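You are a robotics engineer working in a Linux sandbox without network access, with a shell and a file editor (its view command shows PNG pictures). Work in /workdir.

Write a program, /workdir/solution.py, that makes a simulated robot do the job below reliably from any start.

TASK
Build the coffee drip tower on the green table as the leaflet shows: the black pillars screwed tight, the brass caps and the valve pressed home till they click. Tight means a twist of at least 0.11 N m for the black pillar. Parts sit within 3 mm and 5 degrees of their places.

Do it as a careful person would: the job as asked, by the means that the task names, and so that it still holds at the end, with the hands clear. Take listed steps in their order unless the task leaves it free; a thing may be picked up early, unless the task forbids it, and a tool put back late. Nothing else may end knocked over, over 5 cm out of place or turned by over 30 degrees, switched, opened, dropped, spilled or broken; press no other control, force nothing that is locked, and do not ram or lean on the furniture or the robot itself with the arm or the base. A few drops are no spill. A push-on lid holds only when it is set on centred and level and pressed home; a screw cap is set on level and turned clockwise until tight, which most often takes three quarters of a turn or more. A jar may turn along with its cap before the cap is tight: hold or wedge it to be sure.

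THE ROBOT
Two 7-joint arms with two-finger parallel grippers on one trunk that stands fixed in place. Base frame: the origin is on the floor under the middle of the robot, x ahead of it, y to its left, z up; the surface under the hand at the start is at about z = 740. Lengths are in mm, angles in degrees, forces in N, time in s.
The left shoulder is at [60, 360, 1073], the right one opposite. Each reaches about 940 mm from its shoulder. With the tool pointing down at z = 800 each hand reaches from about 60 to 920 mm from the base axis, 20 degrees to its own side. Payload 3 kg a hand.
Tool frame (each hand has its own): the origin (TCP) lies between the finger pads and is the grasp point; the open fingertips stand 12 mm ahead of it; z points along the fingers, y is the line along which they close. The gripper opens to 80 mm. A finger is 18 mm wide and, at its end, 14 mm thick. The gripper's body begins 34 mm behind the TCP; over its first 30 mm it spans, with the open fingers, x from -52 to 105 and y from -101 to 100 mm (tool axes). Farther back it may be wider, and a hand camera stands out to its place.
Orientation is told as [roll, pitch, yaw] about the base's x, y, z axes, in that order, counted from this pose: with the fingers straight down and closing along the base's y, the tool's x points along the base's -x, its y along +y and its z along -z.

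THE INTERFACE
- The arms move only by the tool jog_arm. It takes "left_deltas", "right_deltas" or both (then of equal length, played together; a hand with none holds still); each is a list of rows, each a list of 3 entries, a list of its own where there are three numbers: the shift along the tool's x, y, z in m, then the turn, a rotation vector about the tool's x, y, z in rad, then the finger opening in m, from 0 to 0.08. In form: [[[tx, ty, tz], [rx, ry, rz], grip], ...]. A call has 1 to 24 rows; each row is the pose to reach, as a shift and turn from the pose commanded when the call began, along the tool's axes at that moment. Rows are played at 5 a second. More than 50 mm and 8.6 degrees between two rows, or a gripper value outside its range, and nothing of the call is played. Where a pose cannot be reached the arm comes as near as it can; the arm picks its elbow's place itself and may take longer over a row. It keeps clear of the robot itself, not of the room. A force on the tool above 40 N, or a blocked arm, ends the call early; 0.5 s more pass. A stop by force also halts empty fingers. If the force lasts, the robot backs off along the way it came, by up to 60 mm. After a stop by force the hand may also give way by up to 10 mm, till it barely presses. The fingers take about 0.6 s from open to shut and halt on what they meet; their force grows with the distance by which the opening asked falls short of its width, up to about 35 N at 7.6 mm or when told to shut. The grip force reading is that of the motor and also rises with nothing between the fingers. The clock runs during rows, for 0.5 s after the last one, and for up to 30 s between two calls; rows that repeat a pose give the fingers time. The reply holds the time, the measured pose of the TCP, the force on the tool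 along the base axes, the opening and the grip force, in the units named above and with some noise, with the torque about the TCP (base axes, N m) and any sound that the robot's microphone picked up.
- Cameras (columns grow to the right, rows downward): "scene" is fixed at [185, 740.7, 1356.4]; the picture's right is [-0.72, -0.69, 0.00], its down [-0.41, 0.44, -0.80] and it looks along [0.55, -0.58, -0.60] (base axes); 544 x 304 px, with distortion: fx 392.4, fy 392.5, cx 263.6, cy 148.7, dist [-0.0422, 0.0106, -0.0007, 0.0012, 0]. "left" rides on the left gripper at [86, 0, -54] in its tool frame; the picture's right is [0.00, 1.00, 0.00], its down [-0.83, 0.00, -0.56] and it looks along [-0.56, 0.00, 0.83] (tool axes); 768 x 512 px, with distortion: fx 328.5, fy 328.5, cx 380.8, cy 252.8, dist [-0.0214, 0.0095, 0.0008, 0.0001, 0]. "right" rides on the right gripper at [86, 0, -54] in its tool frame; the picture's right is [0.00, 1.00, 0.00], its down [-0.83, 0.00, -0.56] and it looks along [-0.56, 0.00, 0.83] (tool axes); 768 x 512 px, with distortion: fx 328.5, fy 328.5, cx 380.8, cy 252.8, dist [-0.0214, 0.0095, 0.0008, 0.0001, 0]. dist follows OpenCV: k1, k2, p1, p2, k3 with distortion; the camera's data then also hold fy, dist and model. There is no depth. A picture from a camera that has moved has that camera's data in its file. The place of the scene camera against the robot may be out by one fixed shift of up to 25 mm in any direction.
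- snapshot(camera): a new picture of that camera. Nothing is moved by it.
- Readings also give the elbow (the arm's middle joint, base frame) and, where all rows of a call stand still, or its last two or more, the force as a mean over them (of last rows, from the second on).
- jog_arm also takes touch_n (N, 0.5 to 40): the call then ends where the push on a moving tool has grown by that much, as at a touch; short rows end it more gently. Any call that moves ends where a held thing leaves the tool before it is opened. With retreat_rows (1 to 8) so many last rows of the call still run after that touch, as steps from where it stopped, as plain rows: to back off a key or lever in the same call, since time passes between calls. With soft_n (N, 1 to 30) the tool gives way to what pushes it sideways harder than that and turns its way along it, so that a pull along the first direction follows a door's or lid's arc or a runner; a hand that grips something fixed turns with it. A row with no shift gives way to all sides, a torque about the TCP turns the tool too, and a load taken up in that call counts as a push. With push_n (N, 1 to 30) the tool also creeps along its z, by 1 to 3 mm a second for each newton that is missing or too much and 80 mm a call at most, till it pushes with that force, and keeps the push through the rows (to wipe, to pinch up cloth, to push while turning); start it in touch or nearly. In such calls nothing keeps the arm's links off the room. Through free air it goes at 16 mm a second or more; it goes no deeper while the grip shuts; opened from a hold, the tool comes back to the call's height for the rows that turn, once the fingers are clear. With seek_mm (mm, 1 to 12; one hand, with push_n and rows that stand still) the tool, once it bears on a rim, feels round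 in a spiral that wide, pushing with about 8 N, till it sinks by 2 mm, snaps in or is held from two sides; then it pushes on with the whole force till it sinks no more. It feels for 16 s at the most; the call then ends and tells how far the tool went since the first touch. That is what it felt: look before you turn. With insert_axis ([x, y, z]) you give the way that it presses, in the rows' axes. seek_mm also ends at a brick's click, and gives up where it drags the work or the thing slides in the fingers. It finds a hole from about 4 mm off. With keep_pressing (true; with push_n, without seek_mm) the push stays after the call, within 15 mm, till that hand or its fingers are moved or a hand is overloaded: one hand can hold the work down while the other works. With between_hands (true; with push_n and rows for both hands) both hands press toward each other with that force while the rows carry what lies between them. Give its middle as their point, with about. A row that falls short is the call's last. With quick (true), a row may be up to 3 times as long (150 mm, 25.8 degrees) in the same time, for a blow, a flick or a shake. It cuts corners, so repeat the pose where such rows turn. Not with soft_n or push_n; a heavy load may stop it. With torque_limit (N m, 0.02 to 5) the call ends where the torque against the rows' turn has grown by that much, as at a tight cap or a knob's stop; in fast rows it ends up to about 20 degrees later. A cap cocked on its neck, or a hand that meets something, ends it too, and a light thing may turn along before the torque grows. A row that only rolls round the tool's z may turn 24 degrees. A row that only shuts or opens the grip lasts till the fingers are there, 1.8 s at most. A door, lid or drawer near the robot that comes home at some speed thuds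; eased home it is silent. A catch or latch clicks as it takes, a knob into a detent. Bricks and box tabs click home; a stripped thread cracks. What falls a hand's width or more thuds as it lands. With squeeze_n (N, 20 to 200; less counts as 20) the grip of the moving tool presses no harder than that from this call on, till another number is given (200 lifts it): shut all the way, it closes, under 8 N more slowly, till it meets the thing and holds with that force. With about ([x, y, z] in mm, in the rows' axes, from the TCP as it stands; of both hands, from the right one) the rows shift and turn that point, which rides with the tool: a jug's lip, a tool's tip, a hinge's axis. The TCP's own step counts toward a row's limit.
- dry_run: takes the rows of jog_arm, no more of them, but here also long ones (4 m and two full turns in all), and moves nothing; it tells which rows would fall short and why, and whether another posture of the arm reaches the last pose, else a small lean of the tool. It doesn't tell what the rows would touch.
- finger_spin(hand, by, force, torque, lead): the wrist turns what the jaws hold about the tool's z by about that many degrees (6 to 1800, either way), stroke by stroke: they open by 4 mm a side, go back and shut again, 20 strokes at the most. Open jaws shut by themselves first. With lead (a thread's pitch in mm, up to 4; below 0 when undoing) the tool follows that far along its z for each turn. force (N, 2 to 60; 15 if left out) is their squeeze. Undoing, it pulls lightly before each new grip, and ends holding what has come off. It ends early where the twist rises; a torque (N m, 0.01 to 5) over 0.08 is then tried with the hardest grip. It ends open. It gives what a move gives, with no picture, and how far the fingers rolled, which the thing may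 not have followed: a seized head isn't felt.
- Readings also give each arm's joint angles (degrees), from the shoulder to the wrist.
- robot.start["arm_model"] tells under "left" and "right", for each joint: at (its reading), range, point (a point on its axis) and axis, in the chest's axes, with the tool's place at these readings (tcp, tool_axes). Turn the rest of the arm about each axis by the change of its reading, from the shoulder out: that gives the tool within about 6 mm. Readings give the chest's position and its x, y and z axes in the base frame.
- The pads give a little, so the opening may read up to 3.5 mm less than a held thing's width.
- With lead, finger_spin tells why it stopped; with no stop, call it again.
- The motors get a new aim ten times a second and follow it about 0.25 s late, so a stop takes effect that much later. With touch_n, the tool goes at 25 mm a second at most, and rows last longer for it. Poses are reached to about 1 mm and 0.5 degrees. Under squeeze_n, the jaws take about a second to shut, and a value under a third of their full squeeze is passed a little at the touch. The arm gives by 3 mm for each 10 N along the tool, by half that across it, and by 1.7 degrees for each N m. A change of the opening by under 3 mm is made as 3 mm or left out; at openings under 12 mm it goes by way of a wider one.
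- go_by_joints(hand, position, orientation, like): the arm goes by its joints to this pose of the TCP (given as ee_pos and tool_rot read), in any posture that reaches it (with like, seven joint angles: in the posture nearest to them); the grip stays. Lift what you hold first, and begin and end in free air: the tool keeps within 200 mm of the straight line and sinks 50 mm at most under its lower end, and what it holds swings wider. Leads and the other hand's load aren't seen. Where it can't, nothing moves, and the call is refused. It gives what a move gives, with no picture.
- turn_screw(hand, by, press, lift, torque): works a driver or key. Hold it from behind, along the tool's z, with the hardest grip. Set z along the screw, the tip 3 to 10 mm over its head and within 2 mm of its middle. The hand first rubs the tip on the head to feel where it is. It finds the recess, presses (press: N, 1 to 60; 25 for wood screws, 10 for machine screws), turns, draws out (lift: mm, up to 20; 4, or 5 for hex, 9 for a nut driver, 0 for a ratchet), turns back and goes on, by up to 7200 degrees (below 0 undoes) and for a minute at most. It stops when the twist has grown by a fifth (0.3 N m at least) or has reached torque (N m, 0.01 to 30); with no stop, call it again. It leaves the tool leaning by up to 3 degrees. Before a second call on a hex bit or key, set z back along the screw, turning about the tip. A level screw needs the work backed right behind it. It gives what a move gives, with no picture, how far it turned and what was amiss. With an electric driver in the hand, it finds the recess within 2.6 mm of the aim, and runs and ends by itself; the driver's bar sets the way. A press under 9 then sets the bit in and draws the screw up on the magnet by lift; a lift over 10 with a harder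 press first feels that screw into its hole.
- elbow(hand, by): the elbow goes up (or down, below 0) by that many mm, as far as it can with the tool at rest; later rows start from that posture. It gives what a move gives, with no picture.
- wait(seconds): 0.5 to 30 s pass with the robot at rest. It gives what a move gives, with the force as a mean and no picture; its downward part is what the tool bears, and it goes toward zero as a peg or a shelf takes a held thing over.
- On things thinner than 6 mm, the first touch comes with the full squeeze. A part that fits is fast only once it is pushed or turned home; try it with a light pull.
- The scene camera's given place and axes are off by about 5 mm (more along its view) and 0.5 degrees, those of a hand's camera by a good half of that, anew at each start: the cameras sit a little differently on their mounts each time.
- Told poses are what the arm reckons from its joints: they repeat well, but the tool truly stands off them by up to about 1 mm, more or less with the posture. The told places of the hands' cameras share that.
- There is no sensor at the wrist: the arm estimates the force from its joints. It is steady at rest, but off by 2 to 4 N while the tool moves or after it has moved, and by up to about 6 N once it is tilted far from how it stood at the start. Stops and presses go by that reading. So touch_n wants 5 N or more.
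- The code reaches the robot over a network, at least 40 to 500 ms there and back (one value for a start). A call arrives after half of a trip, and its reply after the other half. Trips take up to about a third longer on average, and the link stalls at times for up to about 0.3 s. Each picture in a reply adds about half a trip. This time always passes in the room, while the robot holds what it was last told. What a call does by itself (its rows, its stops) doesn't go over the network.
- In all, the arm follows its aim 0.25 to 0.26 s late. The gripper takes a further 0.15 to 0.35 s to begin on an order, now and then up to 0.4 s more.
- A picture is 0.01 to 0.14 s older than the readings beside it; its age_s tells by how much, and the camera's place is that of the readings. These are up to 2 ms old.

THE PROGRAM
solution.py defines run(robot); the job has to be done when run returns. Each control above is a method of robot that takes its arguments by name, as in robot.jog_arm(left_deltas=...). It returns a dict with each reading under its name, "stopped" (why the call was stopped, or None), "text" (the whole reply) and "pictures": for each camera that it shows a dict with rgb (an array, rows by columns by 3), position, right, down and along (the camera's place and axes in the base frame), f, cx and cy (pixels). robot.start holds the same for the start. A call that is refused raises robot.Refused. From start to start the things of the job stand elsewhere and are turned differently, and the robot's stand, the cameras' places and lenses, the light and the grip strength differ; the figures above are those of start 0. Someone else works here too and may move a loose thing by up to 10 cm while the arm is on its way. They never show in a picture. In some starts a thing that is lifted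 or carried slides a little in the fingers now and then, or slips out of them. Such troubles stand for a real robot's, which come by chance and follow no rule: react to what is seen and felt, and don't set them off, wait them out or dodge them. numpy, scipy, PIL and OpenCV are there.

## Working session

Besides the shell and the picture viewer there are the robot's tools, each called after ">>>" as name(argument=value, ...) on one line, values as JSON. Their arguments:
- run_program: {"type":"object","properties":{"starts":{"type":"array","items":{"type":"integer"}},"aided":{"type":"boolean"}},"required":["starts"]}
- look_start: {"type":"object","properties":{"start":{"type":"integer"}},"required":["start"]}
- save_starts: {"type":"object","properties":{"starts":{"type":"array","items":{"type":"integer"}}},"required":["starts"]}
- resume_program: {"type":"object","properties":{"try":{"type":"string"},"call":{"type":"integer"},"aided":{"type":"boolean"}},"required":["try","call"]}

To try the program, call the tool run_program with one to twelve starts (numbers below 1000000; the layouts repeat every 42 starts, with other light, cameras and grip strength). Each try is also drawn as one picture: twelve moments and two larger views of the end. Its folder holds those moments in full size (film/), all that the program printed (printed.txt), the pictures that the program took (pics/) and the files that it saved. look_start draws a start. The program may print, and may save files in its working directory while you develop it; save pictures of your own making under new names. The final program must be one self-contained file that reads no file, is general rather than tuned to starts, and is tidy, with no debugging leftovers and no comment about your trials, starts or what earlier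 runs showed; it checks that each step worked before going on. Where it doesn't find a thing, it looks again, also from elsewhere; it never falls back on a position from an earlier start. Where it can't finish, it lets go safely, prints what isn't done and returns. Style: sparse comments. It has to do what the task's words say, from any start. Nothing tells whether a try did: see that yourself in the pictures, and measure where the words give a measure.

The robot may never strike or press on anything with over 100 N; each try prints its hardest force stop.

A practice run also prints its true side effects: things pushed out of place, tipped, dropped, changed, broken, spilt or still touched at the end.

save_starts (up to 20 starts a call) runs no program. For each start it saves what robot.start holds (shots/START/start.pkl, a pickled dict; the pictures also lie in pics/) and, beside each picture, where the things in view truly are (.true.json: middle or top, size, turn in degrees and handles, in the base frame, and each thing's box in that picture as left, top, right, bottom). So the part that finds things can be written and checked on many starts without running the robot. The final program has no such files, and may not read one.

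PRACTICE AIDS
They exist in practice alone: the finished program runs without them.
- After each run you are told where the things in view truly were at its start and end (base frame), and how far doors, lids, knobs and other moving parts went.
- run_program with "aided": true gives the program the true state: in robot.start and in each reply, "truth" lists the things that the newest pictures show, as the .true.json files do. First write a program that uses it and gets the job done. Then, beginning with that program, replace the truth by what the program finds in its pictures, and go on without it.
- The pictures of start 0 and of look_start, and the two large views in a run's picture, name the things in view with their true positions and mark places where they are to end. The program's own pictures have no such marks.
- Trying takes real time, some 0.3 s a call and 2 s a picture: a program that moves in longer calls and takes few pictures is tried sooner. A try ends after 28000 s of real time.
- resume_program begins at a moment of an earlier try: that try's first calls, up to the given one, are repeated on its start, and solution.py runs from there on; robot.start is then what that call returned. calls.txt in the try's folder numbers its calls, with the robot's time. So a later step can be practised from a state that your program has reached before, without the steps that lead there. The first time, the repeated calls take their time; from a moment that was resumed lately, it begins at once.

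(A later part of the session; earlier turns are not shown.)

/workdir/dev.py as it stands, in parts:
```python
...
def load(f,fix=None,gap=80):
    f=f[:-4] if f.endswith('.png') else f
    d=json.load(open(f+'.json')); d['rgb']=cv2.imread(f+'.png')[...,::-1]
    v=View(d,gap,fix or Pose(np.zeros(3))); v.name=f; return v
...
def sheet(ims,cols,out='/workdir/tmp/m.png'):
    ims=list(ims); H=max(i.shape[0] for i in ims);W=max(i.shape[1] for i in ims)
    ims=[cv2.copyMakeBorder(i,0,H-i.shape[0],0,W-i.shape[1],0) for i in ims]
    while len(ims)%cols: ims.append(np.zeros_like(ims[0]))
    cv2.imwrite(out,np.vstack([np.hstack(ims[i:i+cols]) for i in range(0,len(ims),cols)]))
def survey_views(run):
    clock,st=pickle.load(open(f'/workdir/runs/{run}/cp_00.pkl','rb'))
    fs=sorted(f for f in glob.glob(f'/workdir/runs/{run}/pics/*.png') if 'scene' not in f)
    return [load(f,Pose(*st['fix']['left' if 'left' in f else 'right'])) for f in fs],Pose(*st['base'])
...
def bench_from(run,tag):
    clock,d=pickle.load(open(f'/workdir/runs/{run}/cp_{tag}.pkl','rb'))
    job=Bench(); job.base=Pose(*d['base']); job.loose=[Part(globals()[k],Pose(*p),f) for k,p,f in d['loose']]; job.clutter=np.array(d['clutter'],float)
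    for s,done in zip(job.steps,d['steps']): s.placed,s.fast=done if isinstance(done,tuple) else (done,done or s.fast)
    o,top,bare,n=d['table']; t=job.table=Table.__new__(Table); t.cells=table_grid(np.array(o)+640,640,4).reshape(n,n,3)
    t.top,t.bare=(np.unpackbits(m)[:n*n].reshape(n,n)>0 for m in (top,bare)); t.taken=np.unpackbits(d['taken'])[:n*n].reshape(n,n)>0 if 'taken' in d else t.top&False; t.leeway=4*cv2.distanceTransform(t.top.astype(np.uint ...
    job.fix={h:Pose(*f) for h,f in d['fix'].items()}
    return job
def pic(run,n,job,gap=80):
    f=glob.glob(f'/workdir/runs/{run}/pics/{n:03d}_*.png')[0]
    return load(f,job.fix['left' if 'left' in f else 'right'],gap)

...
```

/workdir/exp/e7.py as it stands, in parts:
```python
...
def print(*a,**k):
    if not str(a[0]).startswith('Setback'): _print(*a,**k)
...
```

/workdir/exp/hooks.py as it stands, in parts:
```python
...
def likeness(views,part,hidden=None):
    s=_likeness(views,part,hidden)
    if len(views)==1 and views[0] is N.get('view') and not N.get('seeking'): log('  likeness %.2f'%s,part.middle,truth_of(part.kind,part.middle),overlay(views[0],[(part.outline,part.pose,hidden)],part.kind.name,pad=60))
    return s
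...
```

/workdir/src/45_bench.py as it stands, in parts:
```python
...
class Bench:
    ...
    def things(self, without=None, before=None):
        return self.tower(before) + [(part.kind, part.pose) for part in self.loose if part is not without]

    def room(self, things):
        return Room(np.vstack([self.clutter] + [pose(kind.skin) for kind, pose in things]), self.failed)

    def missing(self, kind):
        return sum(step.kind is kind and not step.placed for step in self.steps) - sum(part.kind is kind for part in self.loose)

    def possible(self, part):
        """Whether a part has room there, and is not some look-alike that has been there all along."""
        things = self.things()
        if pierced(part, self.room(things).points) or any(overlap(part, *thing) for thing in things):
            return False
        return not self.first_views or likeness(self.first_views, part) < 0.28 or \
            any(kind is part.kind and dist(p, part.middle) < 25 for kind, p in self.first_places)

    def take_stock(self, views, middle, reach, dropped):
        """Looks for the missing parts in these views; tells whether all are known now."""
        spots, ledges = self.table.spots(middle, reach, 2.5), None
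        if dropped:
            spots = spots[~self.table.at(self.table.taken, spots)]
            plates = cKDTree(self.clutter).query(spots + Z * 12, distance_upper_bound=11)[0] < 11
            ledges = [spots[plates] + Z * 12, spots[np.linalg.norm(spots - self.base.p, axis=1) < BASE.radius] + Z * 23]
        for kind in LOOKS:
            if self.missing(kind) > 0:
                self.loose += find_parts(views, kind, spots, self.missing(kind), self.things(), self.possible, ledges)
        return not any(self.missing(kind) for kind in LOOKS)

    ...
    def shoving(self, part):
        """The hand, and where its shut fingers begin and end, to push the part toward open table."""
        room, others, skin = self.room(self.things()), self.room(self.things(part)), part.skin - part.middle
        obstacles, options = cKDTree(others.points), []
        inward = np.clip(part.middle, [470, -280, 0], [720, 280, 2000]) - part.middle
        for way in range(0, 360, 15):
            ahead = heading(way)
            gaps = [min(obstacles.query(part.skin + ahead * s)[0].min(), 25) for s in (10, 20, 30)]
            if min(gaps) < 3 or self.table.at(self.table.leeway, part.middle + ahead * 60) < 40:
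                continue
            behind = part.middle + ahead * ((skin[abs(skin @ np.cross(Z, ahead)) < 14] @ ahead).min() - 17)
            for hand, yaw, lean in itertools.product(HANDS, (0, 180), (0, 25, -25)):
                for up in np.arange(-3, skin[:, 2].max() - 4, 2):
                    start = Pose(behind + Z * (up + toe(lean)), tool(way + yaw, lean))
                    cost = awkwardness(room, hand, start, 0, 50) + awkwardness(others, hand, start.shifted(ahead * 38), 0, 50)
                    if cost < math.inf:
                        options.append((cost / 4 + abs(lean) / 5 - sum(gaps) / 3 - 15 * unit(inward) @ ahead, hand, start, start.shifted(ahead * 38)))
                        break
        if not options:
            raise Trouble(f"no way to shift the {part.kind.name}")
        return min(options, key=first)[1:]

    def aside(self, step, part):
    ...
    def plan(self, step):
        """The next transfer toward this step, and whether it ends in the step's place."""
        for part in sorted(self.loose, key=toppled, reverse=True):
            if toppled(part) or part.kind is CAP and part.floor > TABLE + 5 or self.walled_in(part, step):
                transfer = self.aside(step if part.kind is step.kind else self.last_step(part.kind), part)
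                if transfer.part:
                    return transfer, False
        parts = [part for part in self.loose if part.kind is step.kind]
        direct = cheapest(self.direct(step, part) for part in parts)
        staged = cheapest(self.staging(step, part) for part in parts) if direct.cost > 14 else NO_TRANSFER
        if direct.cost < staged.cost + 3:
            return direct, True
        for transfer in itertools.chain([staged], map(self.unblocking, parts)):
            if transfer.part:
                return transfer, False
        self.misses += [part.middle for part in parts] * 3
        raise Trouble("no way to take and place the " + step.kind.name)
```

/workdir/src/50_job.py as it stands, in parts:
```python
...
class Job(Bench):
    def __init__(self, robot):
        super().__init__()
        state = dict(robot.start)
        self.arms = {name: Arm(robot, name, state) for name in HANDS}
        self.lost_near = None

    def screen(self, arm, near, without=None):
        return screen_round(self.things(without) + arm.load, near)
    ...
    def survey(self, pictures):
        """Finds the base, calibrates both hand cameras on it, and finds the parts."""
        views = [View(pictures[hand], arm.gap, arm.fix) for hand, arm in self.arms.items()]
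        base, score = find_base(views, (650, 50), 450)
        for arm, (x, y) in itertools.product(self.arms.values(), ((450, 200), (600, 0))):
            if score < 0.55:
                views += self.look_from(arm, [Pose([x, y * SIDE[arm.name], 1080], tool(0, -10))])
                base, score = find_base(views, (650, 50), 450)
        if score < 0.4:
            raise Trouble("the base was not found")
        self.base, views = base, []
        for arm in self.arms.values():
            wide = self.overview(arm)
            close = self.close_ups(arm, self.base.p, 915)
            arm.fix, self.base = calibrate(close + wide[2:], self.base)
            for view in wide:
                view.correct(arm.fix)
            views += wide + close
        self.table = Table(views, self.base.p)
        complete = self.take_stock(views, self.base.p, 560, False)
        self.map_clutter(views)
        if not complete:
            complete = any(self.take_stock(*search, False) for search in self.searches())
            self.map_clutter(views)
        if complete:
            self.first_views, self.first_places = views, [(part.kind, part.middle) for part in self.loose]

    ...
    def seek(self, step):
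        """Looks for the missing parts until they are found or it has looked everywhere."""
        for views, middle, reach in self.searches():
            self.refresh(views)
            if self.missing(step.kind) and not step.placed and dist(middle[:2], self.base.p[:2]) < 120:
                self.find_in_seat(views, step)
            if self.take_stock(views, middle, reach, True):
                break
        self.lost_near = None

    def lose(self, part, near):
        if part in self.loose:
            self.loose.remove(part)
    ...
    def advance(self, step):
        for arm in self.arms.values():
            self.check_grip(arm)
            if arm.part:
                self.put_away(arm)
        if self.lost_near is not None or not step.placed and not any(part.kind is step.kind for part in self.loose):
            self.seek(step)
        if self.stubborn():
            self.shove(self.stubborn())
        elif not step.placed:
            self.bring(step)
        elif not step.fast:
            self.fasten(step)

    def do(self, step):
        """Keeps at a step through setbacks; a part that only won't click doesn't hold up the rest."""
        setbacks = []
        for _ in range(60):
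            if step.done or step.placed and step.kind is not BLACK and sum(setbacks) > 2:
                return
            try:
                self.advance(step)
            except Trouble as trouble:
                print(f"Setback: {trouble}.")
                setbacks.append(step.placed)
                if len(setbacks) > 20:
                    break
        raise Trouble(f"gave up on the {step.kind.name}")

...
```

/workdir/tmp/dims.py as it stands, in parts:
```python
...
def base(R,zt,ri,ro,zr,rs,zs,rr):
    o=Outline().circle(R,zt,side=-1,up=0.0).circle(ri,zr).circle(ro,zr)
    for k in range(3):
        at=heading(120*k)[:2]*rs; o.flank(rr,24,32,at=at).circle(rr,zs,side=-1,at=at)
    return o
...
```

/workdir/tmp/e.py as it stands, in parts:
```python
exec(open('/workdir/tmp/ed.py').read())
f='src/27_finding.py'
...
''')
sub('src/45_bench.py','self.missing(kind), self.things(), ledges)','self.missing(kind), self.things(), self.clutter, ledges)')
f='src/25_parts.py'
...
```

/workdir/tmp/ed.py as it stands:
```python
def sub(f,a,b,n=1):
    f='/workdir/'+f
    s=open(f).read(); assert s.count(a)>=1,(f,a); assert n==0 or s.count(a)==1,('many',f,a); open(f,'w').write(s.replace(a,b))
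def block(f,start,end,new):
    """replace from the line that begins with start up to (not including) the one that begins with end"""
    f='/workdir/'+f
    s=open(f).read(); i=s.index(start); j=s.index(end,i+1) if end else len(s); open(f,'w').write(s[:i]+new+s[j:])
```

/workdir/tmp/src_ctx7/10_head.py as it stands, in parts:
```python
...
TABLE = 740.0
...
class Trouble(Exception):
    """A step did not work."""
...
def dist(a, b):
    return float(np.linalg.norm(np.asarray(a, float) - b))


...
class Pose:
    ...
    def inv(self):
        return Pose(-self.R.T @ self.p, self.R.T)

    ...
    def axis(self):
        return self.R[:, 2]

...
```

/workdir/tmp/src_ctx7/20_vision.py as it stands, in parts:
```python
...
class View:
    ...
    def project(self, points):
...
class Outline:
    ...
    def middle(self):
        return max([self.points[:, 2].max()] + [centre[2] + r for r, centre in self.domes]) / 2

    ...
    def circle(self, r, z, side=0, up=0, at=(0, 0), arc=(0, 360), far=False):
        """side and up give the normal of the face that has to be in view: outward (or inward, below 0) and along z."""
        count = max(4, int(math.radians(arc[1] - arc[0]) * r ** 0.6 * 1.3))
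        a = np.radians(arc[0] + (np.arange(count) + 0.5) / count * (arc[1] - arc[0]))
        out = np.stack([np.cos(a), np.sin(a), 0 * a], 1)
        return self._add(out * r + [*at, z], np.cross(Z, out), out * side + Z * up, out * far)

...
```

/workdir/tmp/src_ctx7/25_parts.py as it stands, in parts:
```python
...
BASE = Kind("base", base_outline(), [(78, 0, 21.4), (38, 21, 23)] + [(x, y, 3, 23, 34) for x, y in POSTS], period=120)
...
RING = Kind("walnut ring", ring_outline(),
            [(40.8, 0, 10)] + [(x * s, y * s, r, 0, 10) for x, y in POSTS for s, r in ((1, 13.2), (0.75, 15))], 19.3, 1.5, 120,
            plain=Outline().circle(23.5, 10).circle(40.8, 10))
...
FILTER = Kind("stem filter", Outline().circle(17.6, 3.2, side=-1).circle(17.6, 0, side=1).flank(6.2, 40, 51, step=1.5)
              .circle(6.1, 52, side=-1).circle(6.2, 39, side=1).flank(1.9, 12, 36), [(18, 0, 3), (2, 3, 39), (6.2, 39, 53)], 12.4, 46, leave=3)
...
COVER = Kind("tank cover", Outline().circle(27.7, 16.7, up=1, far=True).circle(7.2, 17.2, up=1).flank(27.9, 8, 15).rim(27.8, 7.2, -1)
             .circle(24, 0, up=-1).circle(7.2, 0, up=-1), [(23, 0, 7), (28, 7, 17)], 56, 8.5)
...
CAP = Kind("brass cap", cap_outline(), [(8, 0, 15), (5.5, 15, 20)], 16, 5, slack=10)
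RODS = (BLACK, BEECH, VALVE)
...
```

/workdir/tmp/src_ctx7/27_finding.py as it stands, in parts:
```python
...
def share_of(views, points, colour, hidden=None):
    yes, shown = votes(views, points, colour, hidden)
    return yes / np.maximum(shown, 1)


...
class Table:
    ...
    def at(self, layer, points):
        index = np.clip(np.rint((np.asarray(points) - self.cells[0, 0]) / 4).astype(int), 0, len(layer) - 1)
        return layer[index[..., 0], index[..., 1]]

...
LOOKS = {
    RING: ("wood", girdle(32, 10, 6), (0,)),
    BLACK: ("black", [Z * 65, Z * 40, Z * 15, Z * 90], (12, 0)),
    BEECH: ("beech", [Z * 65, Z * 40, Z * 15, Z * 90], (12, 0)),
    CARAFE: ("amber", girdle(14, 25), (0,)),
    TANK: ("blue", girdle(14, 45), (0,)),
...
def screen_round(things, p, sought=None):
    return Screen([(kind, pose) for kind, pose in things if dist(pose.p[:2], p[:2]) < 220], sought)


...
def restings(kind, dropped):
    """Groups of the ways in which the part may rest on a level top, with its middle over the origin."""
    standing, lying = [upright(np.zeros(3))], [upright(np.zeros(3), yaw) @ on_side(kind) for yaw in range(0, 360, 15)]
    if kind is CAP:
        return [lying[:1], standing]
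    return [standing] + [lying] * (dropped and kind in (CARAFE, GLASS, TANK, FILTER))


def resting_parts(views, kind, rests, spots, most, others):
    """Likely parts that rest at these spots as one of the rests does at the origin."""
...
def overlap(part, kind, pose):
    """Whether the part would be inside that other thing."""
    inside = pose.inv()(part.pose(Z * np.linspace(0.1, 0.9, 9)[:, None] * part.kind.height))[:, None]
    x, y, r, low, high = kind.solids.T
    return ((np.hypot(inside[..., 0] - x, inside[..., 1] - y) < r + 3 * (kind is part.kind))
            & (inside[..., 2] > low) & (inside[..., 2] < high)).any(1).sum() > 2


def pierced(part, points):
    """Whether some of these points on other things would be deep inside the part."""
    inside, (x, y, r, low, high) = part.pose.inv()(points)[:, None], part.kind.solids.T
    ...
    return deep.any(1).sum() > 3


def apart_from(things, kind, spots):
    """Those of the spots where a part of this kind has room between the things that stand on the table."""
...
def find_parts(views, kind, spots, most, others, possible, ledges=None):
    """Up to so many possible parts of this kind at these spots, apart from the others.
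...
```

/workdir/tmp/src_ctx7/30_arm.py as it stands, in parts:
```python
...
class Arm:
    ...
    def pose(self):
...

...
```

```bash
cd /workdir && cat src/27_finding.py
```

```text
# ---------------------------------------------------------------- finding things on the table

COLOURS = {
    "table": ((-0.06, -0.05, -0.75), (0.06, 0.05, 0.35)),
    "wood": ((0.28, -0.18, -1.4), (0.62, 0.16, -0.1)),
    "beech": ((0.3, -0.45, -1.0), (0.56, -0.15, 0.3)),
    "black": ((-0.1, -0.1, -4.0), (0.35, 0.35, -0.95)),
    "amber": ((0.45, -2.0, -1.5), (1.0, -0.05, -0.1)),
    "blue": ((-0.6, 0.28, -1.2), (-0.08, 0.9, 0.0)),
    "red": ((0.6, -0.3, -1.4), (2.0, 0.3, 0.1)),
    "steel": ((0.07, 0.07, -0.9), (0.27, 0.27, 0.6)),
    "glass": ((0.025, 0.025, -0.3), (0.22, 0.22, 0.6)),
    "brass": ((0.17, -1.5, -1.3), (0.52, -0.3, 0.6)),
}


def votes(views, points, colour, hidden=None):
    """In how many views each point has that colour, and how many show it."""
    low, high = COLOURS[colour]
    yes, shown = np.zeros(points.shape[:-1]), np.zeros(points.shape[:-1])
    for view in views:
        pixels = view.project(points)
        seen, found = view.sees(pixels), view.colour(pixels)
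        if hidden is not None:
            seen &= ~hidden(view.cam.p, points)
        yes += seen & (found > low).all(-1) & (found < high).all(-1)
        shown += seen
    return yes, shown


def share_of(views, points, colour, hidden=None):
    yes, shown = votes(views, points, colour, hidden)
    return yes / np.maximum(shown, 1)


def scan(views, outline, rest, spots, hidden=None):
    """How well a part, resting like rest does at the origin, matches at each spot; and how many views show it."""
    total, count = np.zeros(len(spots)), np.zeros(len(spots))
    tiles = np.unique(np.floor(spots[:, :2] / 64), axis=0, return_inverse=True)[1].ravel()
    for tile in range(tiles.max() + 1 if len(spots) else 0):
        members = np.flatnonzero(tiles == tile)
        middle = spots[members].mean(0)
        pose = rest.shifted(middle)
        for view in views:
            points, _, normals = trace(view, outline, pose, hidden)
            if len(points) > 12:
                every = np.linspace(0, len(points) - 1, min(len(points), 44)).astype(int)
                pixels = view.project(pose(points[every])[:, None] + (spots[members] - middle))
                seen = view.sees(pixels)
                total[members] += (view.edge(pixels, normals[every]) * seen).mean(0)
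                count[members] += seen.mean(0)
    return total / np.maximum(count, 1), count


def peaks(spots, scores, apart, most):
    found, scores = [], scores.copy()
    while len(found) < most and len(scores) and scores.max() > 0:
        found.append(spots[scores.argmax()])
        scores[np.linalg.norm(spots - found[-1], axis=1) < apart] = 0
    return found


def table_grid(middle, reach, step):
    return grid(reach, step) + [middle[0], middle[1], TABLE]


class Table:
    """A map of the table top: where it is bare, and where the leaflets' stands hide it up to its far edge."""

    def __init__(self, views, middle):
        cells = table_grid(middle, 640, 4)
        self.cells = cells.reshape(2 * [math.isqrt(len(cells))] + [3])
        green = votes(views, self.cells, "table")[0] > 0
        _, labels, stats, _ = cv2.connectedComponentsWithStats(cv2.erode(green.astype(np.uint8), np.ones((3, 3))))
        main = cv2.dilate((labels == 1 + stats[1:, cv2.CC_STAT_AREA].argmax()).astype(np.uint8), np.ones((3, 3)))
        corners = cv2.boxPoints(cv2.minAreaRect(cv2.findNonZero(main)))
        top = cv2.fillConvexPoly(np.zeros_like(main), corners.astype(np.int32), 1) > 0
        behind = top & (np.cumsum(main[::-1], 0)[::-1] == 0)
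        blocks = cv2.connectedComponents(cv2.morphologyEx((top & ~green).astype(np.uint8), cv2.MORPH_OPEN, np.ones((9, 9))))[1]
        self.stand = behind | (np.isin(blocks, blocks[behind]) & (blocks > 0))
        self.top, self.bare = top & ~self.stand, top & green
        self.steel = share_of(views, self.cells + Z * 12, "steel") > 0.3
        self.raised = votes(views, self.cells + Z * 11, "table")[0] == 0
        self.taken = np.zeros_like(top)
        self.leeway = 4 * cv2.distanceTransform(self.top.astype(np.uint8), cv2.DIST_L2, 3)

    def at(self, layer, points):
        index = np.clip(np.rint((np.asarray(points) - self.cells[0, 0]) / 4).astype(int), 0, len(layer) - 1)
        return layer[index[..., 0], index[..., 1]]

    def spots(self, middle, reach, step):
        spots = table_grid(middle, reach, step)
        return spots[self.at(self.top, spots)]

    def clutter(self, things):
        """Points on whatever else stands on the table."""
        low = self.top & ~self.bare & self.raised & (self.leeway > 8)
        for kind, pose in things:
            if pose.p[2] < TABLE + 5 or kind is CAP:
                shadow = cv2.convexHull(np.float32((pose(kind.skin) - self.cells[0, 0])[:, 1::-1] / 4))
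                shadow = cv2.fillConvexPoly(np.zeros(low.shape, np.uint8), np.rint(shadow).astype(np.int32), 1)
                low &= (cv2.dilate(shadow, np.ones((5, 5))) == 0) | (self.steel & (kind in (CAP, BASE)))
        low = cv2.morphologyEx(low.astype(np.uint8), cv2.MORPH_OPEN, np.ones((3, 3)))
        rows, columns = np.indices(low.shape)
        keep = (low > 0) & ((cv2.erode(low, np.ones((3, 3))) == 0) | ((rows % 3 == 0) & (columns % 3 == 0)))
        near_steel = cv2.dilate((self.steel & (low > 0)).astype(np.uint8), np.ones((7, 7))) > 0
        self.taken = (low > 0) & ~near_steel
        points = [self.cells[keep] + Z * np.where(near_steel[keep], 12, 24)[:, None]]
        depth = 4 * np.cumsum(self.stand, 0)
        keep = self.stand & (depth[-1] > 40) & (columns % 4 == 0) & ((depth <= 70) | ((rows % 6 == 0) & (depth < 150)))
        return np.vstack(points + [self.cells[keep] + Z * np.minimum(4 * depth[keep], 285)[:, None]])


def girdle(r, z, count=4):
    return [heading(360 * k / count) * r + Z * z for k in range(count)]


# The colour of each kind, points that show it, and the heights of what it may stand on.
LOOKS = {
    RING: ("wood", girdle(32, 10, 6), (0,)),
    BLACK: ("black", [Z * 65, Z * 40, Z * 15, Z * 90], (12, 0)),
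    BEECH: ("beech", [Z * 65, Z * 40, Z * 15, Z * 90], (12, 0)),
    CARAFE: ("amber", girdle(14, 25), (0,)),
    TANK: ("blue", girdle(14, 45), (0,)),
    COVER: ("wood", girdle(18, 16, 6), (0,)),
    FILTER: ("red", [Z * 44, Z * 48], (0,)),
    SPREADER: ("steel", girdle(12, 12), (0,)),
    GLASS: ("glass", girdle(14, 35), (0,)),
    VALVE: ("brass", [Z * 96, Z * 102, Z * 108, Z * 60], (15, 0)),
    CAP: ("brass", girdle(4.5, 10) + [Z * 5, Z * 15], (0, 11)),
}


def screen_round(things, p, sought=None):
    return Screen([(kind, pose) for kind, pose in things if dist(pose.p[:2], p[:2]) < 220], sought)


def likeness(views, part, hidden=None):
    """From 0 to 1, how much the views look like this part."""
    colour, marks, _ = LOOKS[part.kind]
    yes, shown = votes(views, part.pose(marks), colour, hidden)
    score = match(views, part.outline, part.pose, hidden=hidden)[0] * yes.sum() / max(shown.sum(), min(len(views), 2) * 0.7 * len(marks))
    if part.kind is CAP:
        score *= (1 - share_of(views, part.middle + np.array(girdle(17, 0, 8)), colour).mean()) * (1 if part.lying else 0.85)
    return float(score)


def restings(kind, dropped):
    """Groups of the ways in which the part may rest on a level top, with its middle over the origin."""
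    standing, lying = [upright(np.zeros(3))], [upright(np.zeros(3), yaw) @ on_side(kind) for yaw in range(0, 360, 15)]
    if kind is CAP:
        return [lying[:1], standing]
    return [standing] + [lying] * (dropped and kind in (CARAFE, GLASS, TANK, FILTER))


def resting_parts(views, kind, rests, spots, most, others):
    """Likely parts that rest at these spots as one of the rests does at the origin."""
    (colour, marks, _), found, several = LOOKS[kind], [], len(rests) > 1
    coloured = spots[share_of(views, spots + (Z * rests[0](marks[0])[2] if several else rests[0](marks[0])), colour) > 0.15]
    spots = spots[cKDTree(coloured).query(spots, distance_upper_bound=24)[0] < 24] if several else coloured
    scores, coarse = np.zeros((len(rests), len(spots))), [view.shrunk(2) for view in views] if several else views
    for row, rest in zip(scores, rests):
        shares = share_of(views, spots[:, None] + rest(marks), colour).mean(1)
        near = shares > 0.3
        row[near] = shares[near] * (1 if kind is CAP else scan(coarse, kind.plain, rest, spots[near])[0])
    yaws = np.arange(-9, 10, 3) if several else np.arange(0, 360, 15) if rests[0].axis[2] < 0.5 else np.arange(0, kind.period or 1, 4)
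    for p in peaks(spots, scores.max(0), kind.radius + 4, most + (5 if kind is CAP else 2)):
        rest = rests[scores[:, (spots == p).all(1)].argmax()]
        pose, _ = locate(views, kind.outline, rest.shifted(p), 4, yaws, hidden=screen_round(others, p))
        found.append(Part(kind, pose, p[2]))
    return found


def other_way(view, cap, hidden):
    """The cap fitted as standing if it is thought to lie, and as lying if it is thought to stand."""
    spot = upright([*cap.middle[:2], cap.floor])
    guess, yaws = (spot, (0,)) if cap.lying else (spot @ on_side(CAP), np.arange(0, 360, 10))
    return Part(CAP, locate([view], CAP.outline, guess, 9, yaws, hidden=hidden)[0], cap.floor)


def streaks(cells, most):
    """The middles and directions of the longest thin, straight runs among these points."""
    cells, found = cells[np.random.default_rng(0).permutation(len(cells))[:1500]], []
    while len(found) < most and len(cells) > 8:
        apart = np.linalg.norm(cells[:, None] - cells, axis=2)
        pairs = np.argwhere((apart > 30) & (apart < 100))
        if not len(pairs):
            break
        a, b = cells[pairs[np.linspace(0, len(pairs) - 1, 1200).astype(int)].T]
        offsets = cells - (a + b)[:, None] / 2
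        along = np.einsum("ijk,ik->ij", offsets, unit(b - a))
        across = np.where(abs(along) < 56, np.sqrt(np.maximum((offsets ** 2).sum(2) - along ** 2, 0)), 99)
        filled = sum(((across < 6) & (abs(along - z) < 4)).any(1) for z in range(-52, 53, 8))
        core, shell = (across < 12).sum(1), ((across > 16) & (across < 28)).sum(1)
        best = (filled * (core / (core + shell)) + 1e-3 * core).argmax()
        members = cells[across[best] < 12]
        found.append((members.mean(0), np.linalg.svd(members - members.mean(0), full_matrices=False)[2][0]))
        cells = cells[across[best] > 18]
    return found


def loosely(views, kind, pose, hidden, outline=None):
    """Fits a part's place and tilt."""
    middle = Pose(Z * kind.outline.middle)
    return refine(views, outline or kind.plain, lambda x: pose @ middle @ Pose(x[:3], turn([x[3], x[4], 0])) @ middle.inv(), [5] * 5, hidden)


def best_fits(views, kind, outline, poses, shifts, hidden):
    """Fits the part, beginning with those of these poses and shifts that match best."""
    coarse = [view.shrunk(2 if kind is CAP else 3) for view in views]
    scores = np.array([match(coarse, outline, pose, shifts, hidden) for pose in poses])
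    starts = [poses[i].shifted(shifts[scores[i].argmax()]) for i in np.argsort(-scores.max(1))[:5]]
    return [loosely(views, kind, loosely(coarse, kind, pose, hidden, outline), hidden, outline) for pose in starts]


def tumbled(views, near, hidden):
    """Likely parts that rest at any angle, maybe propped on something, about where this one is thought to be."""
    kind, step, found = near.kind, 1.5 if near.kind is CAP else 3, []
    views = sorted(views, key=lambda view: dist(view.cam.p, near.middle))[:4]
    axes = [turn(Z * yaw) @ turn(Y * tilt) @ Z for tilt in (range(0, 33, 8) if kind is RING else range(0, 181, 15))
            for yaw in np.linspace(0, 360, 1 + int(24 * math.sin(math.radians(tilt))), endpoint=False)]
    poses = [tilted(near.middle, axis, kind) for axis in axes]
    poses = [pose.shifted(Z * (TABLE - pose(kind.skin)[:, 2].min())) for pose in poses]
    shifts = (grid(4 * step, step)[:, None] + Z * np.arange(0, near.floor - TABLE + 13, 3)[:, None]).reshape(-1, 3)
    for pose in best_fits(views, kind, kind.plain, poses, shifts, hidden):
        pose = tilted(pose(Z * kind.outline.middle), pose.axis, kind)
        pose = max(alike(pose, 3)[:40 if kind is RING else 1], key=lambda spun: match(views, kind.outline, spun, hidden=hidden)[0])
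        found.append(Part(kind, pose, max(pose(kind.skin)[:, 2].min(), TABLE)))
    return [part for part in found if part.skin[:, 2].min() > TABLE - 3]


def fallen_rods(views, kind, spots, others):
    """Likely pillars or valves that lie or lean, at any angle, over these spots."""
    colour, found, coarse = LOOKS[kind][0], [], [view.shrunk(3) for view in views]
    spots, shaft = (spots, Outline().flank(2.1, 0, 60)) if kind is VALVE else (spots[::3], Outline().flank(10.3, 30, 90))
    cells = np.vstack([(spots + Z * z)[votes(views, spots + Z * z, colour)[0] >= 2] for z in range(5, 80, 3)])
    yes, shown = votes(views, cells, colour, Screen(others, kind))
    for middle, axis in streaks(cells[(yes >= 2) & (yes > 0.7 * shown)], 5):
        hidden, ways = screen_round(others, middle, kind), []
        for way in (axis, -axis):
            pose = loosely(coarse, kind, tilted(middle, way, kind), hidden, shaft)
            slides = np.arange(-56, 40, 1.5)[:, None] * pose.axis
            pose = pose.shifted(slides[match(views + coarse, kind.plain, pose, slides, hidden).argmax()])
            pose = loosely(views, kind, loosely(coarse, kind, pose, hidden), hidden)
            brass = share_of(views, pose([Z * 106, Z * 112]), "brass").mean()
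            ways.append((match(views, kind.plain, pose, hidden=hidden)[0] + 0.2 * brass, pose))
        pose = max(ways, key=first)[1]
        found.append(Part(kind, tilted(pose(Z * kind.outline.middle), pose.axis, kind)))
    return [part for part in found if part.lying and part.skin[:, 2].min() > TABLE - 5]


def overlap(part, kind, pose):
    """Whether the part would be inside that other thing."""
    inside = pose.inv()(part.pose(Z * np.linspace(0.1, 0.9, 9)[:, None] * part.kind.height))[:, None]
    x, y, r, low, high = kind.solids.T
    return ((np.hypot(inside[..., 0] - x, inside[..., 1] - y) < r + 3 * (kind is part.kind))
            & (inside[..., 2] > low) & (inside[..., 2] < high)).any(1).sum() > 2


def pierced(part, points):
    """Whether some of these points on other things would be deep inside the part."""
    inside, (x, y, r, low, high) = part.pose.inv()(points)[:, None], part.kind.solids.T
    deep = (np.hypot(inside[..., 0] - x, inside[..., 1] - y) < r - 5) & (inside[..., 2] > low + 3) & (inside[..., 2] < high - 3)
    return deep.any(1).sum() > 3


def apart_from(things, kind, spots):
    """Those of the spots where a part of this kind has room between the things that stand on the table."""
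    for other, pose in things:
        if not (other in (RING, BASE) and kind is CAP or pose.p[2] > TABLE + 40 or pose.axis[2] < 0.5 and other in RODS):
            room = (41 if other is RING else other.radius) + min(kind.radius, 41) - 5
            spots = spots[np.hypot(*(spots - pose(Z * other.outline.middle))[:, :2].T) > room]
    return spots


def find_parts(views, kind, spots, most, others, possible, ledges=None):
    """Up to so many possible parts of this kind at these spots, apart from the others.
    With ledges, spots on top of other things, it also looks for parts that were dropped and may have landed any way."""
    def rate(candidates, weight=1.0):
        return [(weight * likeness(views, part, screen_round(others, part.middle, kind)), part) for part in candidates if possible(part)]

    def best(least):
        parts = []
        for score, part in sorted(rated, key=first, reverse=True):
            if score > least and all(dist(part.middle[:2], other.middle[:2]) > 1.5 * kind.radius for other in parts):
                parts.append(part)
        return parts

    dropped, free = ledges is not None, apart_from(others, kind, spots)
    levels = [free + Z * floor for floor in LOOKS[kind][2]] + (ledges or [])
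    rated = rate([part for rests in restings(kind, dropped) for level in levels
                  for part in resting_parts(views, kind, rests, level, most, others)])
    if dropped and kind in RODS:
        rated += rate(fallen_rods(views, kind, spots, others))
    elif dropped:
        for near in best(0.15)[:most + 1]:
            rated += rate(tumbled(views, near, screen_round(others, near.middle, kind)), 0.93)
    return best(0.35)[:most]


def find_askew(views, kind, seat, hidden):
    """The part that matches best in this seat or somewhat above and beside it."""
    middle = seat(Z * kind.outline.middle)
    shifts = (grid(9, 3)[:, None] + Z * np.arange(0, 25, 3)[:, None]).reshape(-1, 3)
    tips = [np.zeros(3)] + [heading(way) * tip for tip in (8, 16, 24) for way in range(0, 360, 40)]
    poses = [Pose(middle, turn(tip)) @ seat.shifted(-middle) for tip in tips]
    outline = kind.plain if kind is BLACK else kind.outline
    fits = best_fits(views, kind, outline, poses, shifts, hidden) + [loosely(views, kind, seat, hidden, outline)]
    return Part(kind, max(fits, key=lambda pose: match(views, outline, pose, hidden=hidden)[0] - 0.004 * dist(pose.p, seat.p)))


def fit_hold(view, part, hold):
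    """How a part sits in the fingers, where it may have slid or tipped since it sat at hold; and how well that matches."""
    kind, outline, coarse, origin = part.kind, part.outline, view.shrunk(4), np.zeros(3)

    def fitted(seen, start, play):
        roll, spin = (3, 3) if kind is RING else (0.4, 1 if kind is BLACK else 1e-3)
        spread = (play, 0.4, play, roll, 1.5 * play, 0.7 if kind in (CAP, RING) else 1e-3, spin)
        pose = refine([seen], outline, lambda x: view.tool @ Pose(x[:3], turn(x[3:6])) @ start @ upright(origin, x[6]), spread)
        return view.tool.inv() @ pose

    def merit(other):
        return match([view], outline, view.tool @ other)[0] - 0.012 * min(dist(other.p, hold.p), 6) - 0.004 * min(twist(other, hold), 10)

    shifts = grid(12, 1.5, X, Z)
    extras = itertools.product((-8, -4, 0, 4, 8), (-6, -3, 0, 3, 6)) if kind is RING else [(0, 0)]
    tipped = [Pose(origin, turn([roll, pitch, 0])) @ hold @ upright(origin, spin) for roll, spin in extras for pitch in range(-24, 25, 3)]
    scores = np.array([match([coarse], outline, view.tool @ h, shifts @ view.tool.R.T) for h in tipped])
    starts = [tipped[i].shifted(shifts[scores[i].argmax()]) for i in np.argsort(-scores.max(1))[:5]]
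    best = max([fitted(view, hold, 0.4)] + [fitted(view, fitted(coarse, start, 1.5), 1) for start in [hold] + starts], key=merit)
    return best, float(match([view], outline, view.tool @ best)[0])


def follow(views, outline, last, hidden):
    """The tower's pose, which is near the last one unless the views clearly show otherwise; and how well it matches."""
    kept = refine(views, outline, lambda x: last @ upright([x[0], x[1], 0], x[2]), (0.7, 0.7, 0.08), hidden, (5, 3, 2, 1.5, 1.5))
    score = float(match(views, outline, kept, hidden=hidden)[0])
    moved, other = locate(views, outline, last, 8, np.arange(-14, 15, 2), hidden=hidden)
    return (moved, other) if other > score + 0.05 else (kept, score)


def sight_sidelong(view, outline, last, hidden):
    """The same for a view from the side, in which the arm's small errors also show in the height."""
    shifts = grid(4.5, 0.5, view.cam.R[:, 0], Z)
    start = last.shifted(shifts[match([view], outline, last, shifts, hidden).argmax()])
    pose = refine([view], outline, start.shifted, (0.7, 0.7, 0.7), hidden)
    return pose, float(match([view], outline, pose, hidden=hidden)[0])


def find_rack(views, parts):
    rows = [np.array([part.pose.p for part in parts if part.kind is kind and part.floor > TABLE]) for kind in (BLACK, BEECH)]
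    if len(rows[0]) < 3 or len(rows[1]) < 3:
        return None
    guess = upright([*rows[0].mean(0)[:2], TABLE], bearing(rows[1].mean(0) - rows[0].mean(0)))
    pose, score = locate(views, rack_outline(), guess, 3, (-1, 0, 1))
    return pose if score > 0.3 else None


def find_base(views, middle, reach, outline=BASE.outline, yaw=0.0):
    spots = table_grid(middle, reach, 4)
    spots = spots[share_of(views, spots[:, None] + girdle(68, 21, 8), "wood").mean(1) > 0.35]
    scores, _ = scan(views, BASE.outline, upright(np.zeros(3)), spots)
    found = [locate(views, outline, upright(p, yaw), 6, np.arange(-60, 60, 3), 1.5) for p in peaks(spots, scores, 30, 3)]
    return max(found, key=lambda item: item[1], default=(None, 0.0))


def calibrate(views, base):
    """Fits the camera's place on its hand, and the base's pose, to views of the base from several sides."""
    def fitted_alone(view):
        pose, _ = locate([view], BASE.outline, base, 12, (-3, 0, 3), 1.5)
        return refine([view], BASE.outline, lambda x: Pose(pose.p + x[:3], turn(Z * x[3]) @ pose.R), (5, 5, 5, 2), widths=(5, 4, 3, 2))

    def misfit(y):
        fix, pose = unpacked(y)
        for view in views:
            view.correct(fix)
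        return np.concatenate([np.sum(v.project(pose(p)) * n, 1) - goal for v, (p, n, goal, _) in zip(views, data)])

    def unpacked(y):
        return Pose(y[:3], turn(y[3:6])), upright(base.p + [y[6], y[7], 0], base.yaw + y[8])

    x, poses = np.zeros(9), [fitted_alone(view) for view in views]
    for width, scale in ((2, 3), (2.5, 1), (1.5, 0.5), (1.5, 0.4)):
        data = [edge_targets(view, BASE.outline, pose, width) for view, pose in zip(views, poses)]
        x = settle(misfit, x, np.concatenate([d[3] for d in data]), (5, 5, 5, 0.4, 0.4, 0.4, 10, 10, 5), scale)
        misfit(x)
        for view in views:
            view.forget_fingers()
        poses = [unpacked(x)[1]] * len(views)
    return unpacked(x)
```

```bash
cd /workdir && cat >> dev.py <<'E'
def pics_near(run,job,p,after=0,r=260):
    fs=sorted(f for f in glob.glob(f'/workdir/runs/{run}/pics/*.png') if 'scene' not in f and int(os.path.basename(f)[:3])>after)
    return [(int(os.path.basename(f)[:3]),np.round(json.load(open(f[:-4]+'.json'))['position']).tolist()) for f in fs if dist(json.load(open(f[:-4]+'.json'))['position'][:2],p[:2])<r]
E
python3 - <<'E'
exec(open('/workdir/dev.py').read())
job=bench_from('049_start44','s2')
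print(pics_near('049_start44',job,np.array([553,247]),150,130)[:14])
E
```

```text
[(167, [569.0, 333.0, 914.0]), (176, [589.0, 192.0, 1007.0]), (184, [590.0, 193.0, 1007.0]), (223, [606.0, 247.0, 912.0]), (235, [526.0, 183.0, 1034.0]), (237, [673.0, 258.0, 984.0]), (240, [667.0, 202.0, 885.0]), (250, [497.0, 140.0, 984.0]), (252, [435.0, 274.0, 984.0]), (254, [570.0, 368.0, 984.0]), (260, [595.0, 180.0, 1100.0]), (277, [634.0, 150.0, 984.0]), (287, [532.0, 217.0, 985.0]), (290, [587.0, 196.0, 984.0])]
```

```bash
cd /workdir && cat > tmp/t24.py <<'E'
exec(open('/workdir/dev.py').read())
run='049_start44'; job=bench_from(run,'s2')
V=[pic(run,n,job) for n in (250,252,254)]
P=np.array([564,274,752.]); ims=[]
for v in V:
    c=v.project(P[None])[0].astype(int); im=np.pad(v.rgb[...,::-1],((100,100),(100,100),(0,0)))[c[1]:c[1]+200,c[0]:c[0]+200]; ims.append(cv2.resize(im,None,fx=1.8,fy=1.8))
sheet(ims,3)
t=job.table; print('taken',t.at(t.taken,P),'top',t.at(t.top,P),[(p.kind.name,p.middle) for p in job.loose])
print(job.take_stock(V,np.array([553,247,914.]),190,True))
spots=t.spots(P,60,2.5); print(len(spots),len(apart_from(job.things(),FILTER,spots)))
for rests in restings(FILTER,True):
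    for p in resting_parts(V,FILTER,rests,spots,1,job.things()): print(p.middle,p.pose.axis,likeness(V,p),job.possible(p))
E
python3 tmp/t24.py
```

```text
taken False top True [('walnut ring', array([570.16, 297.92, 745.  ])), ('beech pillar', array([722.03, -51.4 , 811.1 ])), ('beech pillar', array([ 729.42, -105.98,  811.1 ])), ('beech pillar', array([ 737.  , -160.56,  811.1 ])), ('drip tank', array([407.61, 263.09, 779.05])), ('drip valve', array([ 639.67, -224.27,  812.2 ])), ('brass cap', array([ 544.83, -154.77,  748.  ])), ('brass cap', array([468.18, -50.08, 748.  ])), ('brass cap', array([ 490.04, -141.5 ,  748.  ])), ('tank cover', array([ 520.  , -251.15,  748.6 ])), ('drip spreader', array([ 400.  , -221.15,  748.25]))]
False
2401 1077
[573.53 300.11 766.  ] [0. 0. 1.] 0.14589977593322576 True
[561.73 263.42 766.  ] [0. 0. 1.] 0.09696273394236547 True
[550.76 286.8  766.  ] [0. 0. 1.] 0.09168879048258888 True
[563.72 272.73 752.3 ] [ 0.6   0.77 -0.22] 0.6406793634992577 False
[586.28 288.64 752.3 ] [-0.97  0.13 -0.22] 0.10198660233770397 False
[582.92 310.38 752.3 ] [ 0.04 -0.97 -0.22] 0.22202707031035396 False
```

View /workdir/tmp/m.png

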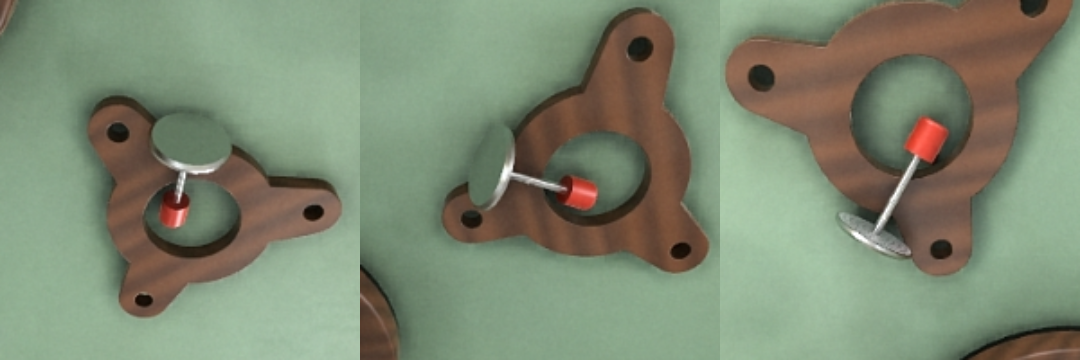

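```bash
cd /workdir && cat > tmp/t25.py <<'E'
exec(open('/workdir/dev.py').read())
run='049_start44'; job=bench_from(run,'s2'); t=job.table
for P in ([745,499,777],[778,554,764],[779,542,758]): print(t.at(t.taken,np.array(P)),t.at(t.bare,np.array(P)),t.at(t.top,np.array(P)),np.hypot(*(job.clutter-P)[:,:2].T).min())
L=pics_near(run,job,np.array([760,520]),255,120); print(L[:8])
ims=[]
for n,_ in L[:6]:
    v=pic(run,n,job); im=np.ascontiguousarray(v.rgb[...,::-1])
    for P in ([745,499,777],[778,554,764]): c=v.project(np.array(P,float)[None])[0].astype(int); cv2.circle(im,tuple(map(int,c)),22,(255,0,255),1)
    ims.append(cv2.resize(im,None,fx=.6,fy=.6))
sheet(ims[:4],2)
E
python3 tmp/t25.py
```

```text
False True True 21.808231248683548
False False True 6.324551460192261
False False True 5.81377674156353
[(308, [712.0, 621.0, 985.0]), (310, [684.0, 549.0, 897.0]), (313, [778.0, 423.0, 1034.0]), (315, [662.0, 515.0, 984.0])]
```

View /workdir/tmp/m.png

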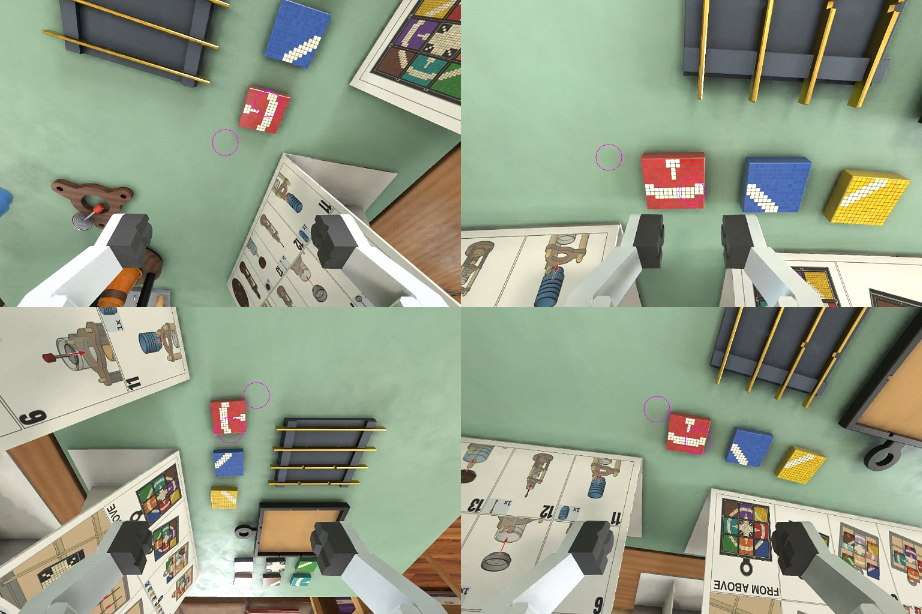

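```bash
cd /workdir && python3 - <<'E'
exec(open('/workdir/tmp/ed.py').read())
f='src/45_bench.py'
block(f,"    def possible(","    def take_stock(",'''    def possible(self, part):
        """Whether a part has room there, and is not some look-alike that has been there all along."""
        things, (colour, marks, _) = self.things(), LOOKS[part.kind]
        if pierced(part, self.room(things).points) or any(overlap(part, *thing) for thing in things):
            return False
        if not self.first_views or any(kind is part.kind and dist(p, part.middle) < 25 for kind, p in self.first_places):
            return True
        foreign = not self.table.at(self.table.bare, part.pose(marks)).all() and \\
            all(dist(p[:2], part.middle[:2]) > 100 for _, p in self.first_places)
        return likeness(self.first_views, part) < 0.28 and not (foreign and share_of(self.first_views, part.pose(marks), colour).mean() > 0.4)

''')
sub(f,"find_parts(views, kind, spots, self.missing(kind), self.things(), self.possible, ledges)","find_parts(views, kind, spots, self.missing(kind), self.things(), self.possible, ledges)")
sub(f,'''        if not options:
            raise Trouble(f"no way to shift the {part.kind.name}")
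        return min(options, key=first)[1:]''','''        if not options:
            self.loose.remove(part)
            raise Trouble(f"no way to shift the {part.kind.name}")
        return min(options, key=first)[1:]''')
f='src/27_finding.py'
sub(f,'''def overlap(part, kind, pose):
    """Whether the part would be inside that other thing."""
''','''def overlap(part, kind, pose):
    """Whether the part would be inside that other thing."""
    if kind is RING and part.kind not in (RING, COVER):
        return False
''')
sub(f,'''def apart_from(things, kind, spots):
    """Those of the spots where a part of this kind has room between the things that stand on the table."""
    for other, pose in things:
        if not (other in (RING, BASE) and kind is CAP or pose.p[2] > TABLE + 40 or pose.axis[2] < 0.5 and other in RODS):
''','''def apart_from(things, kind, spots, dropped):
    """Those of the spots where a part of this kind has room between the things that stand on the table."""
    for other, pose in things:
        on_top = other in (RING, BASE) and kind is CAP or dropped and other is RING and kind not in (RING, COVER)
        if not (on_top or pose.p[2] > TABLE + 40 or pose.axis[2] < 0.5 and other in RODS):
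''')
sub(f,'''    dropped, free = ledges is not None, apart_from(others, kind, spots)
''','''    dropped = ledges is not None
    free = apart_from(others, kind, spots, dropped)
''')
f='src/50_job.py'
sub(f,"[(part.kind, part.middle) for part in self.loose]","[(BASE, self.base.p)] + [(part.kind, part.middle) for part in self.loose]")
sub(f,'''            if self.take_stock(views, middle, reach, True):
                break
        self.lost_near = None
''','''            if self.take_stock(views, middle, reach, True):
                break
        else:
            self.vain_searches += not step.placed and not self.has(step.kind)
        self.lost_near = None
''')
sub(f,"        self.lost_near = None\n\n    def screen","        self.lost_near, self.vain_searches = None, 0\n\n    def screen")
sub(f,"not step.placed and not any(part.kind is step.kind for part in self.loose):","not step.placed and not self.has(step.kind):")
sub(f,"if len(setbacks) > 20:","if len(setbacks) > 20 or self.vain_searches > 2:")
sub(f,"        setbacks = []\n","        setbacks, self.vain_searches = [], 0\n")
f='src/45_bench.py'
sub(f,"    def missing(self, kind):",'''    def has(self, kind):
        return any(part.kind is kind for part in self.loose)

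    def missing(self, kind):''')
sub(f,'''        self.misses += [part.middle for part in parts] * 3
        raise Trouble("no way to take and place the " + step.kind.name)''','''        self.misses += [part.middle for part in parts] * 3
        raise Trouble(f"no way to take and place the {step.kind.name}" if parts else f"the {step.kind.name} was not found")''')
E
cat > tmp/t24.py <<'E'
exec(open('/workdir/dev.py').read())
run='049_start44'; job=bench_from(run,'s2'); j0=bench_from(run,'00')
job.first_views=survey_views(run)[0][:16]; job.first_places=[(BASE,j0.base.p)]+[(p.kind,p.middle) for p in j0.loose]
V=[pic(run,n,job) for n in (250,252,254)]
print(job.take_stock(V,np.array([553,247,914.]),190,True)); p=job.loose[-1]; print(p.kind.name,p.middle,p.pose.axis)
try: tr,final=job.plan([s for s in job.steps if not s.done][0]); print(tr.cost,tr.hand,tr.part.kind.name,tr.hold.inv().p,(tr.start@tr.hold.inv()).axis,tr.end.p,final)
except Trouble as e: print(e); h,a,b=job.shoving(p); print(h,a.p,a.axis,b.p-a.p)
job.loose.pop()
for ns in ((308,),(313,315,317)):
  try:
    V=[pic(run,n,job) for n in ns]; print(job.take_stock(V,np.array([760,520,914.]),190,True),job.loose[-1].middle)
  except Exception as e: print(e)
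E
python3 tmp/t24.py
```

```text
False
drip spreader [ 400.   -221.15  748.25] [0. 0. 1.]
the stem filter was not found
left [ 355.03 -221.15  757.25] [ 0.  0. -1.] [38.  0.  0.]
True [667.89 587.45 793.57]
True [667.89 587.45 793.57]
```

```bash
cd /workdir && cat > tmp/t24.py <<'E'
exec(open('/workdir/dev.py').read())
run='049_start44'; job=bench_from(run,'s2'); j0=bench_from(run,'00')
job.first_views=survey_views(run)[0][:16]; job.first_places=[(BASE,j0.base.p)]+[(p.kind,p.middle) for p in j0.loose]
V=[pic(run,n,job) for n in (250,252,254)]
old=job.possible
def possible(p):
    r=old(p); print(p.middle,p.pose.axis,r,'pierced',pierced(p,job.room(job.things()).points),'first %.2f'%likeness(job.first_views,p),'now %.2f %.2f'%(likeness(V,p),likeness(V,p,screen_round(job.things(),p.middle,p.kind)))); return r
job.possible=possible
print(job.take_stock(V,np.array([553,247,914.]),190,True))
E
python3 tmp/t24.py | awk '{print}' | head -30; grep -n -A32 "^class Screen" src/20_vision.py
```

```text
[573.6  299.97 766.  ] [0. 0. 1.] True pierced False first 0.00 now 0.15 0.11
[562.83 263.19 766.  ] [0. 0. 1.] True pierced False first 0.00 now 0.10 0.12
[555.1  284.12 766.  ] [0. 0. 1.] True pierced False first 0.00 now 0.09 0.09
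[563.72 272.74 752.3 ] [ 0.6   0.77 -0.22] True pierced False first 0.00 now 0.64 0.00
[588.23 293.83 752.3 ] [-0.96  0.15 -0.22] True pierced False first 0.00 now 0.00 0.00
[582.39 310.72 752.3 ] [ 0.08 -0.97 -0.22] True pierced False first 0.00 now 0.22 0.00
[635.17  61.5  775.3 ] [ 0.96 -0.16 -0.22] True pierced False first 0.00 now 0.00 0.00
[646.   88.5 775.3] [ 0.79 -0.57 -0.22] False pierced False first 0.00 now 0.00 0.00
[617.54  91.79 775.3 ] [ 0.91 -0.35 -0.22] False pierced False first 0.00 now 0.00 0.00
False
184:class Screen:
185-    """Tells which points lie behind things, given as pairs of a kind and its pose, or before one of the kind sought."""
186-
187-    def __init__(self, things, sought=None):
188-        self.things = [(kind.solids, pose.inv(), -9 * (kind is sought)) for kind, pose in things]
189-
190-    def __call__(self, eye, points):
191-        hidden = np.zeros(len(points), bool)
192-        for solids, back, beyond in self.things:
193-            start = back(points)[:, None]
194-            run = back(eye) - start
195-            flat = start[..., :2] - solids[:, :2]
196-            a, b = (run[..., :2] ** 2).sum(-1) + 1e-9, (flat * run[..., :2]).sum(-1)
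197-            root = np.sqrt(np.maximum(b * b - a * ((flat ** 2).sum(-1) - (solids[:, 2] - 0.9) ** 2), 0))
198-            rise = np.where(abs(run[..., 2]) < 1e-6, 1e-6, run[..., 2])
199-            low, high = (solids[:, 3] + 0.5 - start[..., 2]) / rise, (solids[:, 4] - 0.7 - start[..., 2]) / rise
200-            enter = np.maximum(np.maximum((-b - root) / a, np.minimum(low, high)), beyond)
201-            leave = np.minimum(np.minimum((-b + root) / a, np.maximum(low, high)), 1)
202-            hidden |= (leave > enter).any(1)
203-        return hidden
204-
205-
206-def trace(view, outline, pose, hidden=None):
207-    """The outline's points in view: in the part's frame, as pixels, and the outline's normals there."""
208-    points, tangents = outline.seen_from(pose.inv()(view.cam.p))
209-    pixels = view.project(pose(points))
210-    run = view.project(pose(points + 0.5 * tangents)) - pixels
211-    keep = view.sees(pixels) & (np.linalg.norm(run, axis=1) > 0.03)
212-    if hidden is not None:
213-        keep &= ~hidden(view.cam.p, pose(points))
214-    return points[keep], pixels[keep], unit(run[keep][:, ::-1] * [1, -1])
215-
216-
```

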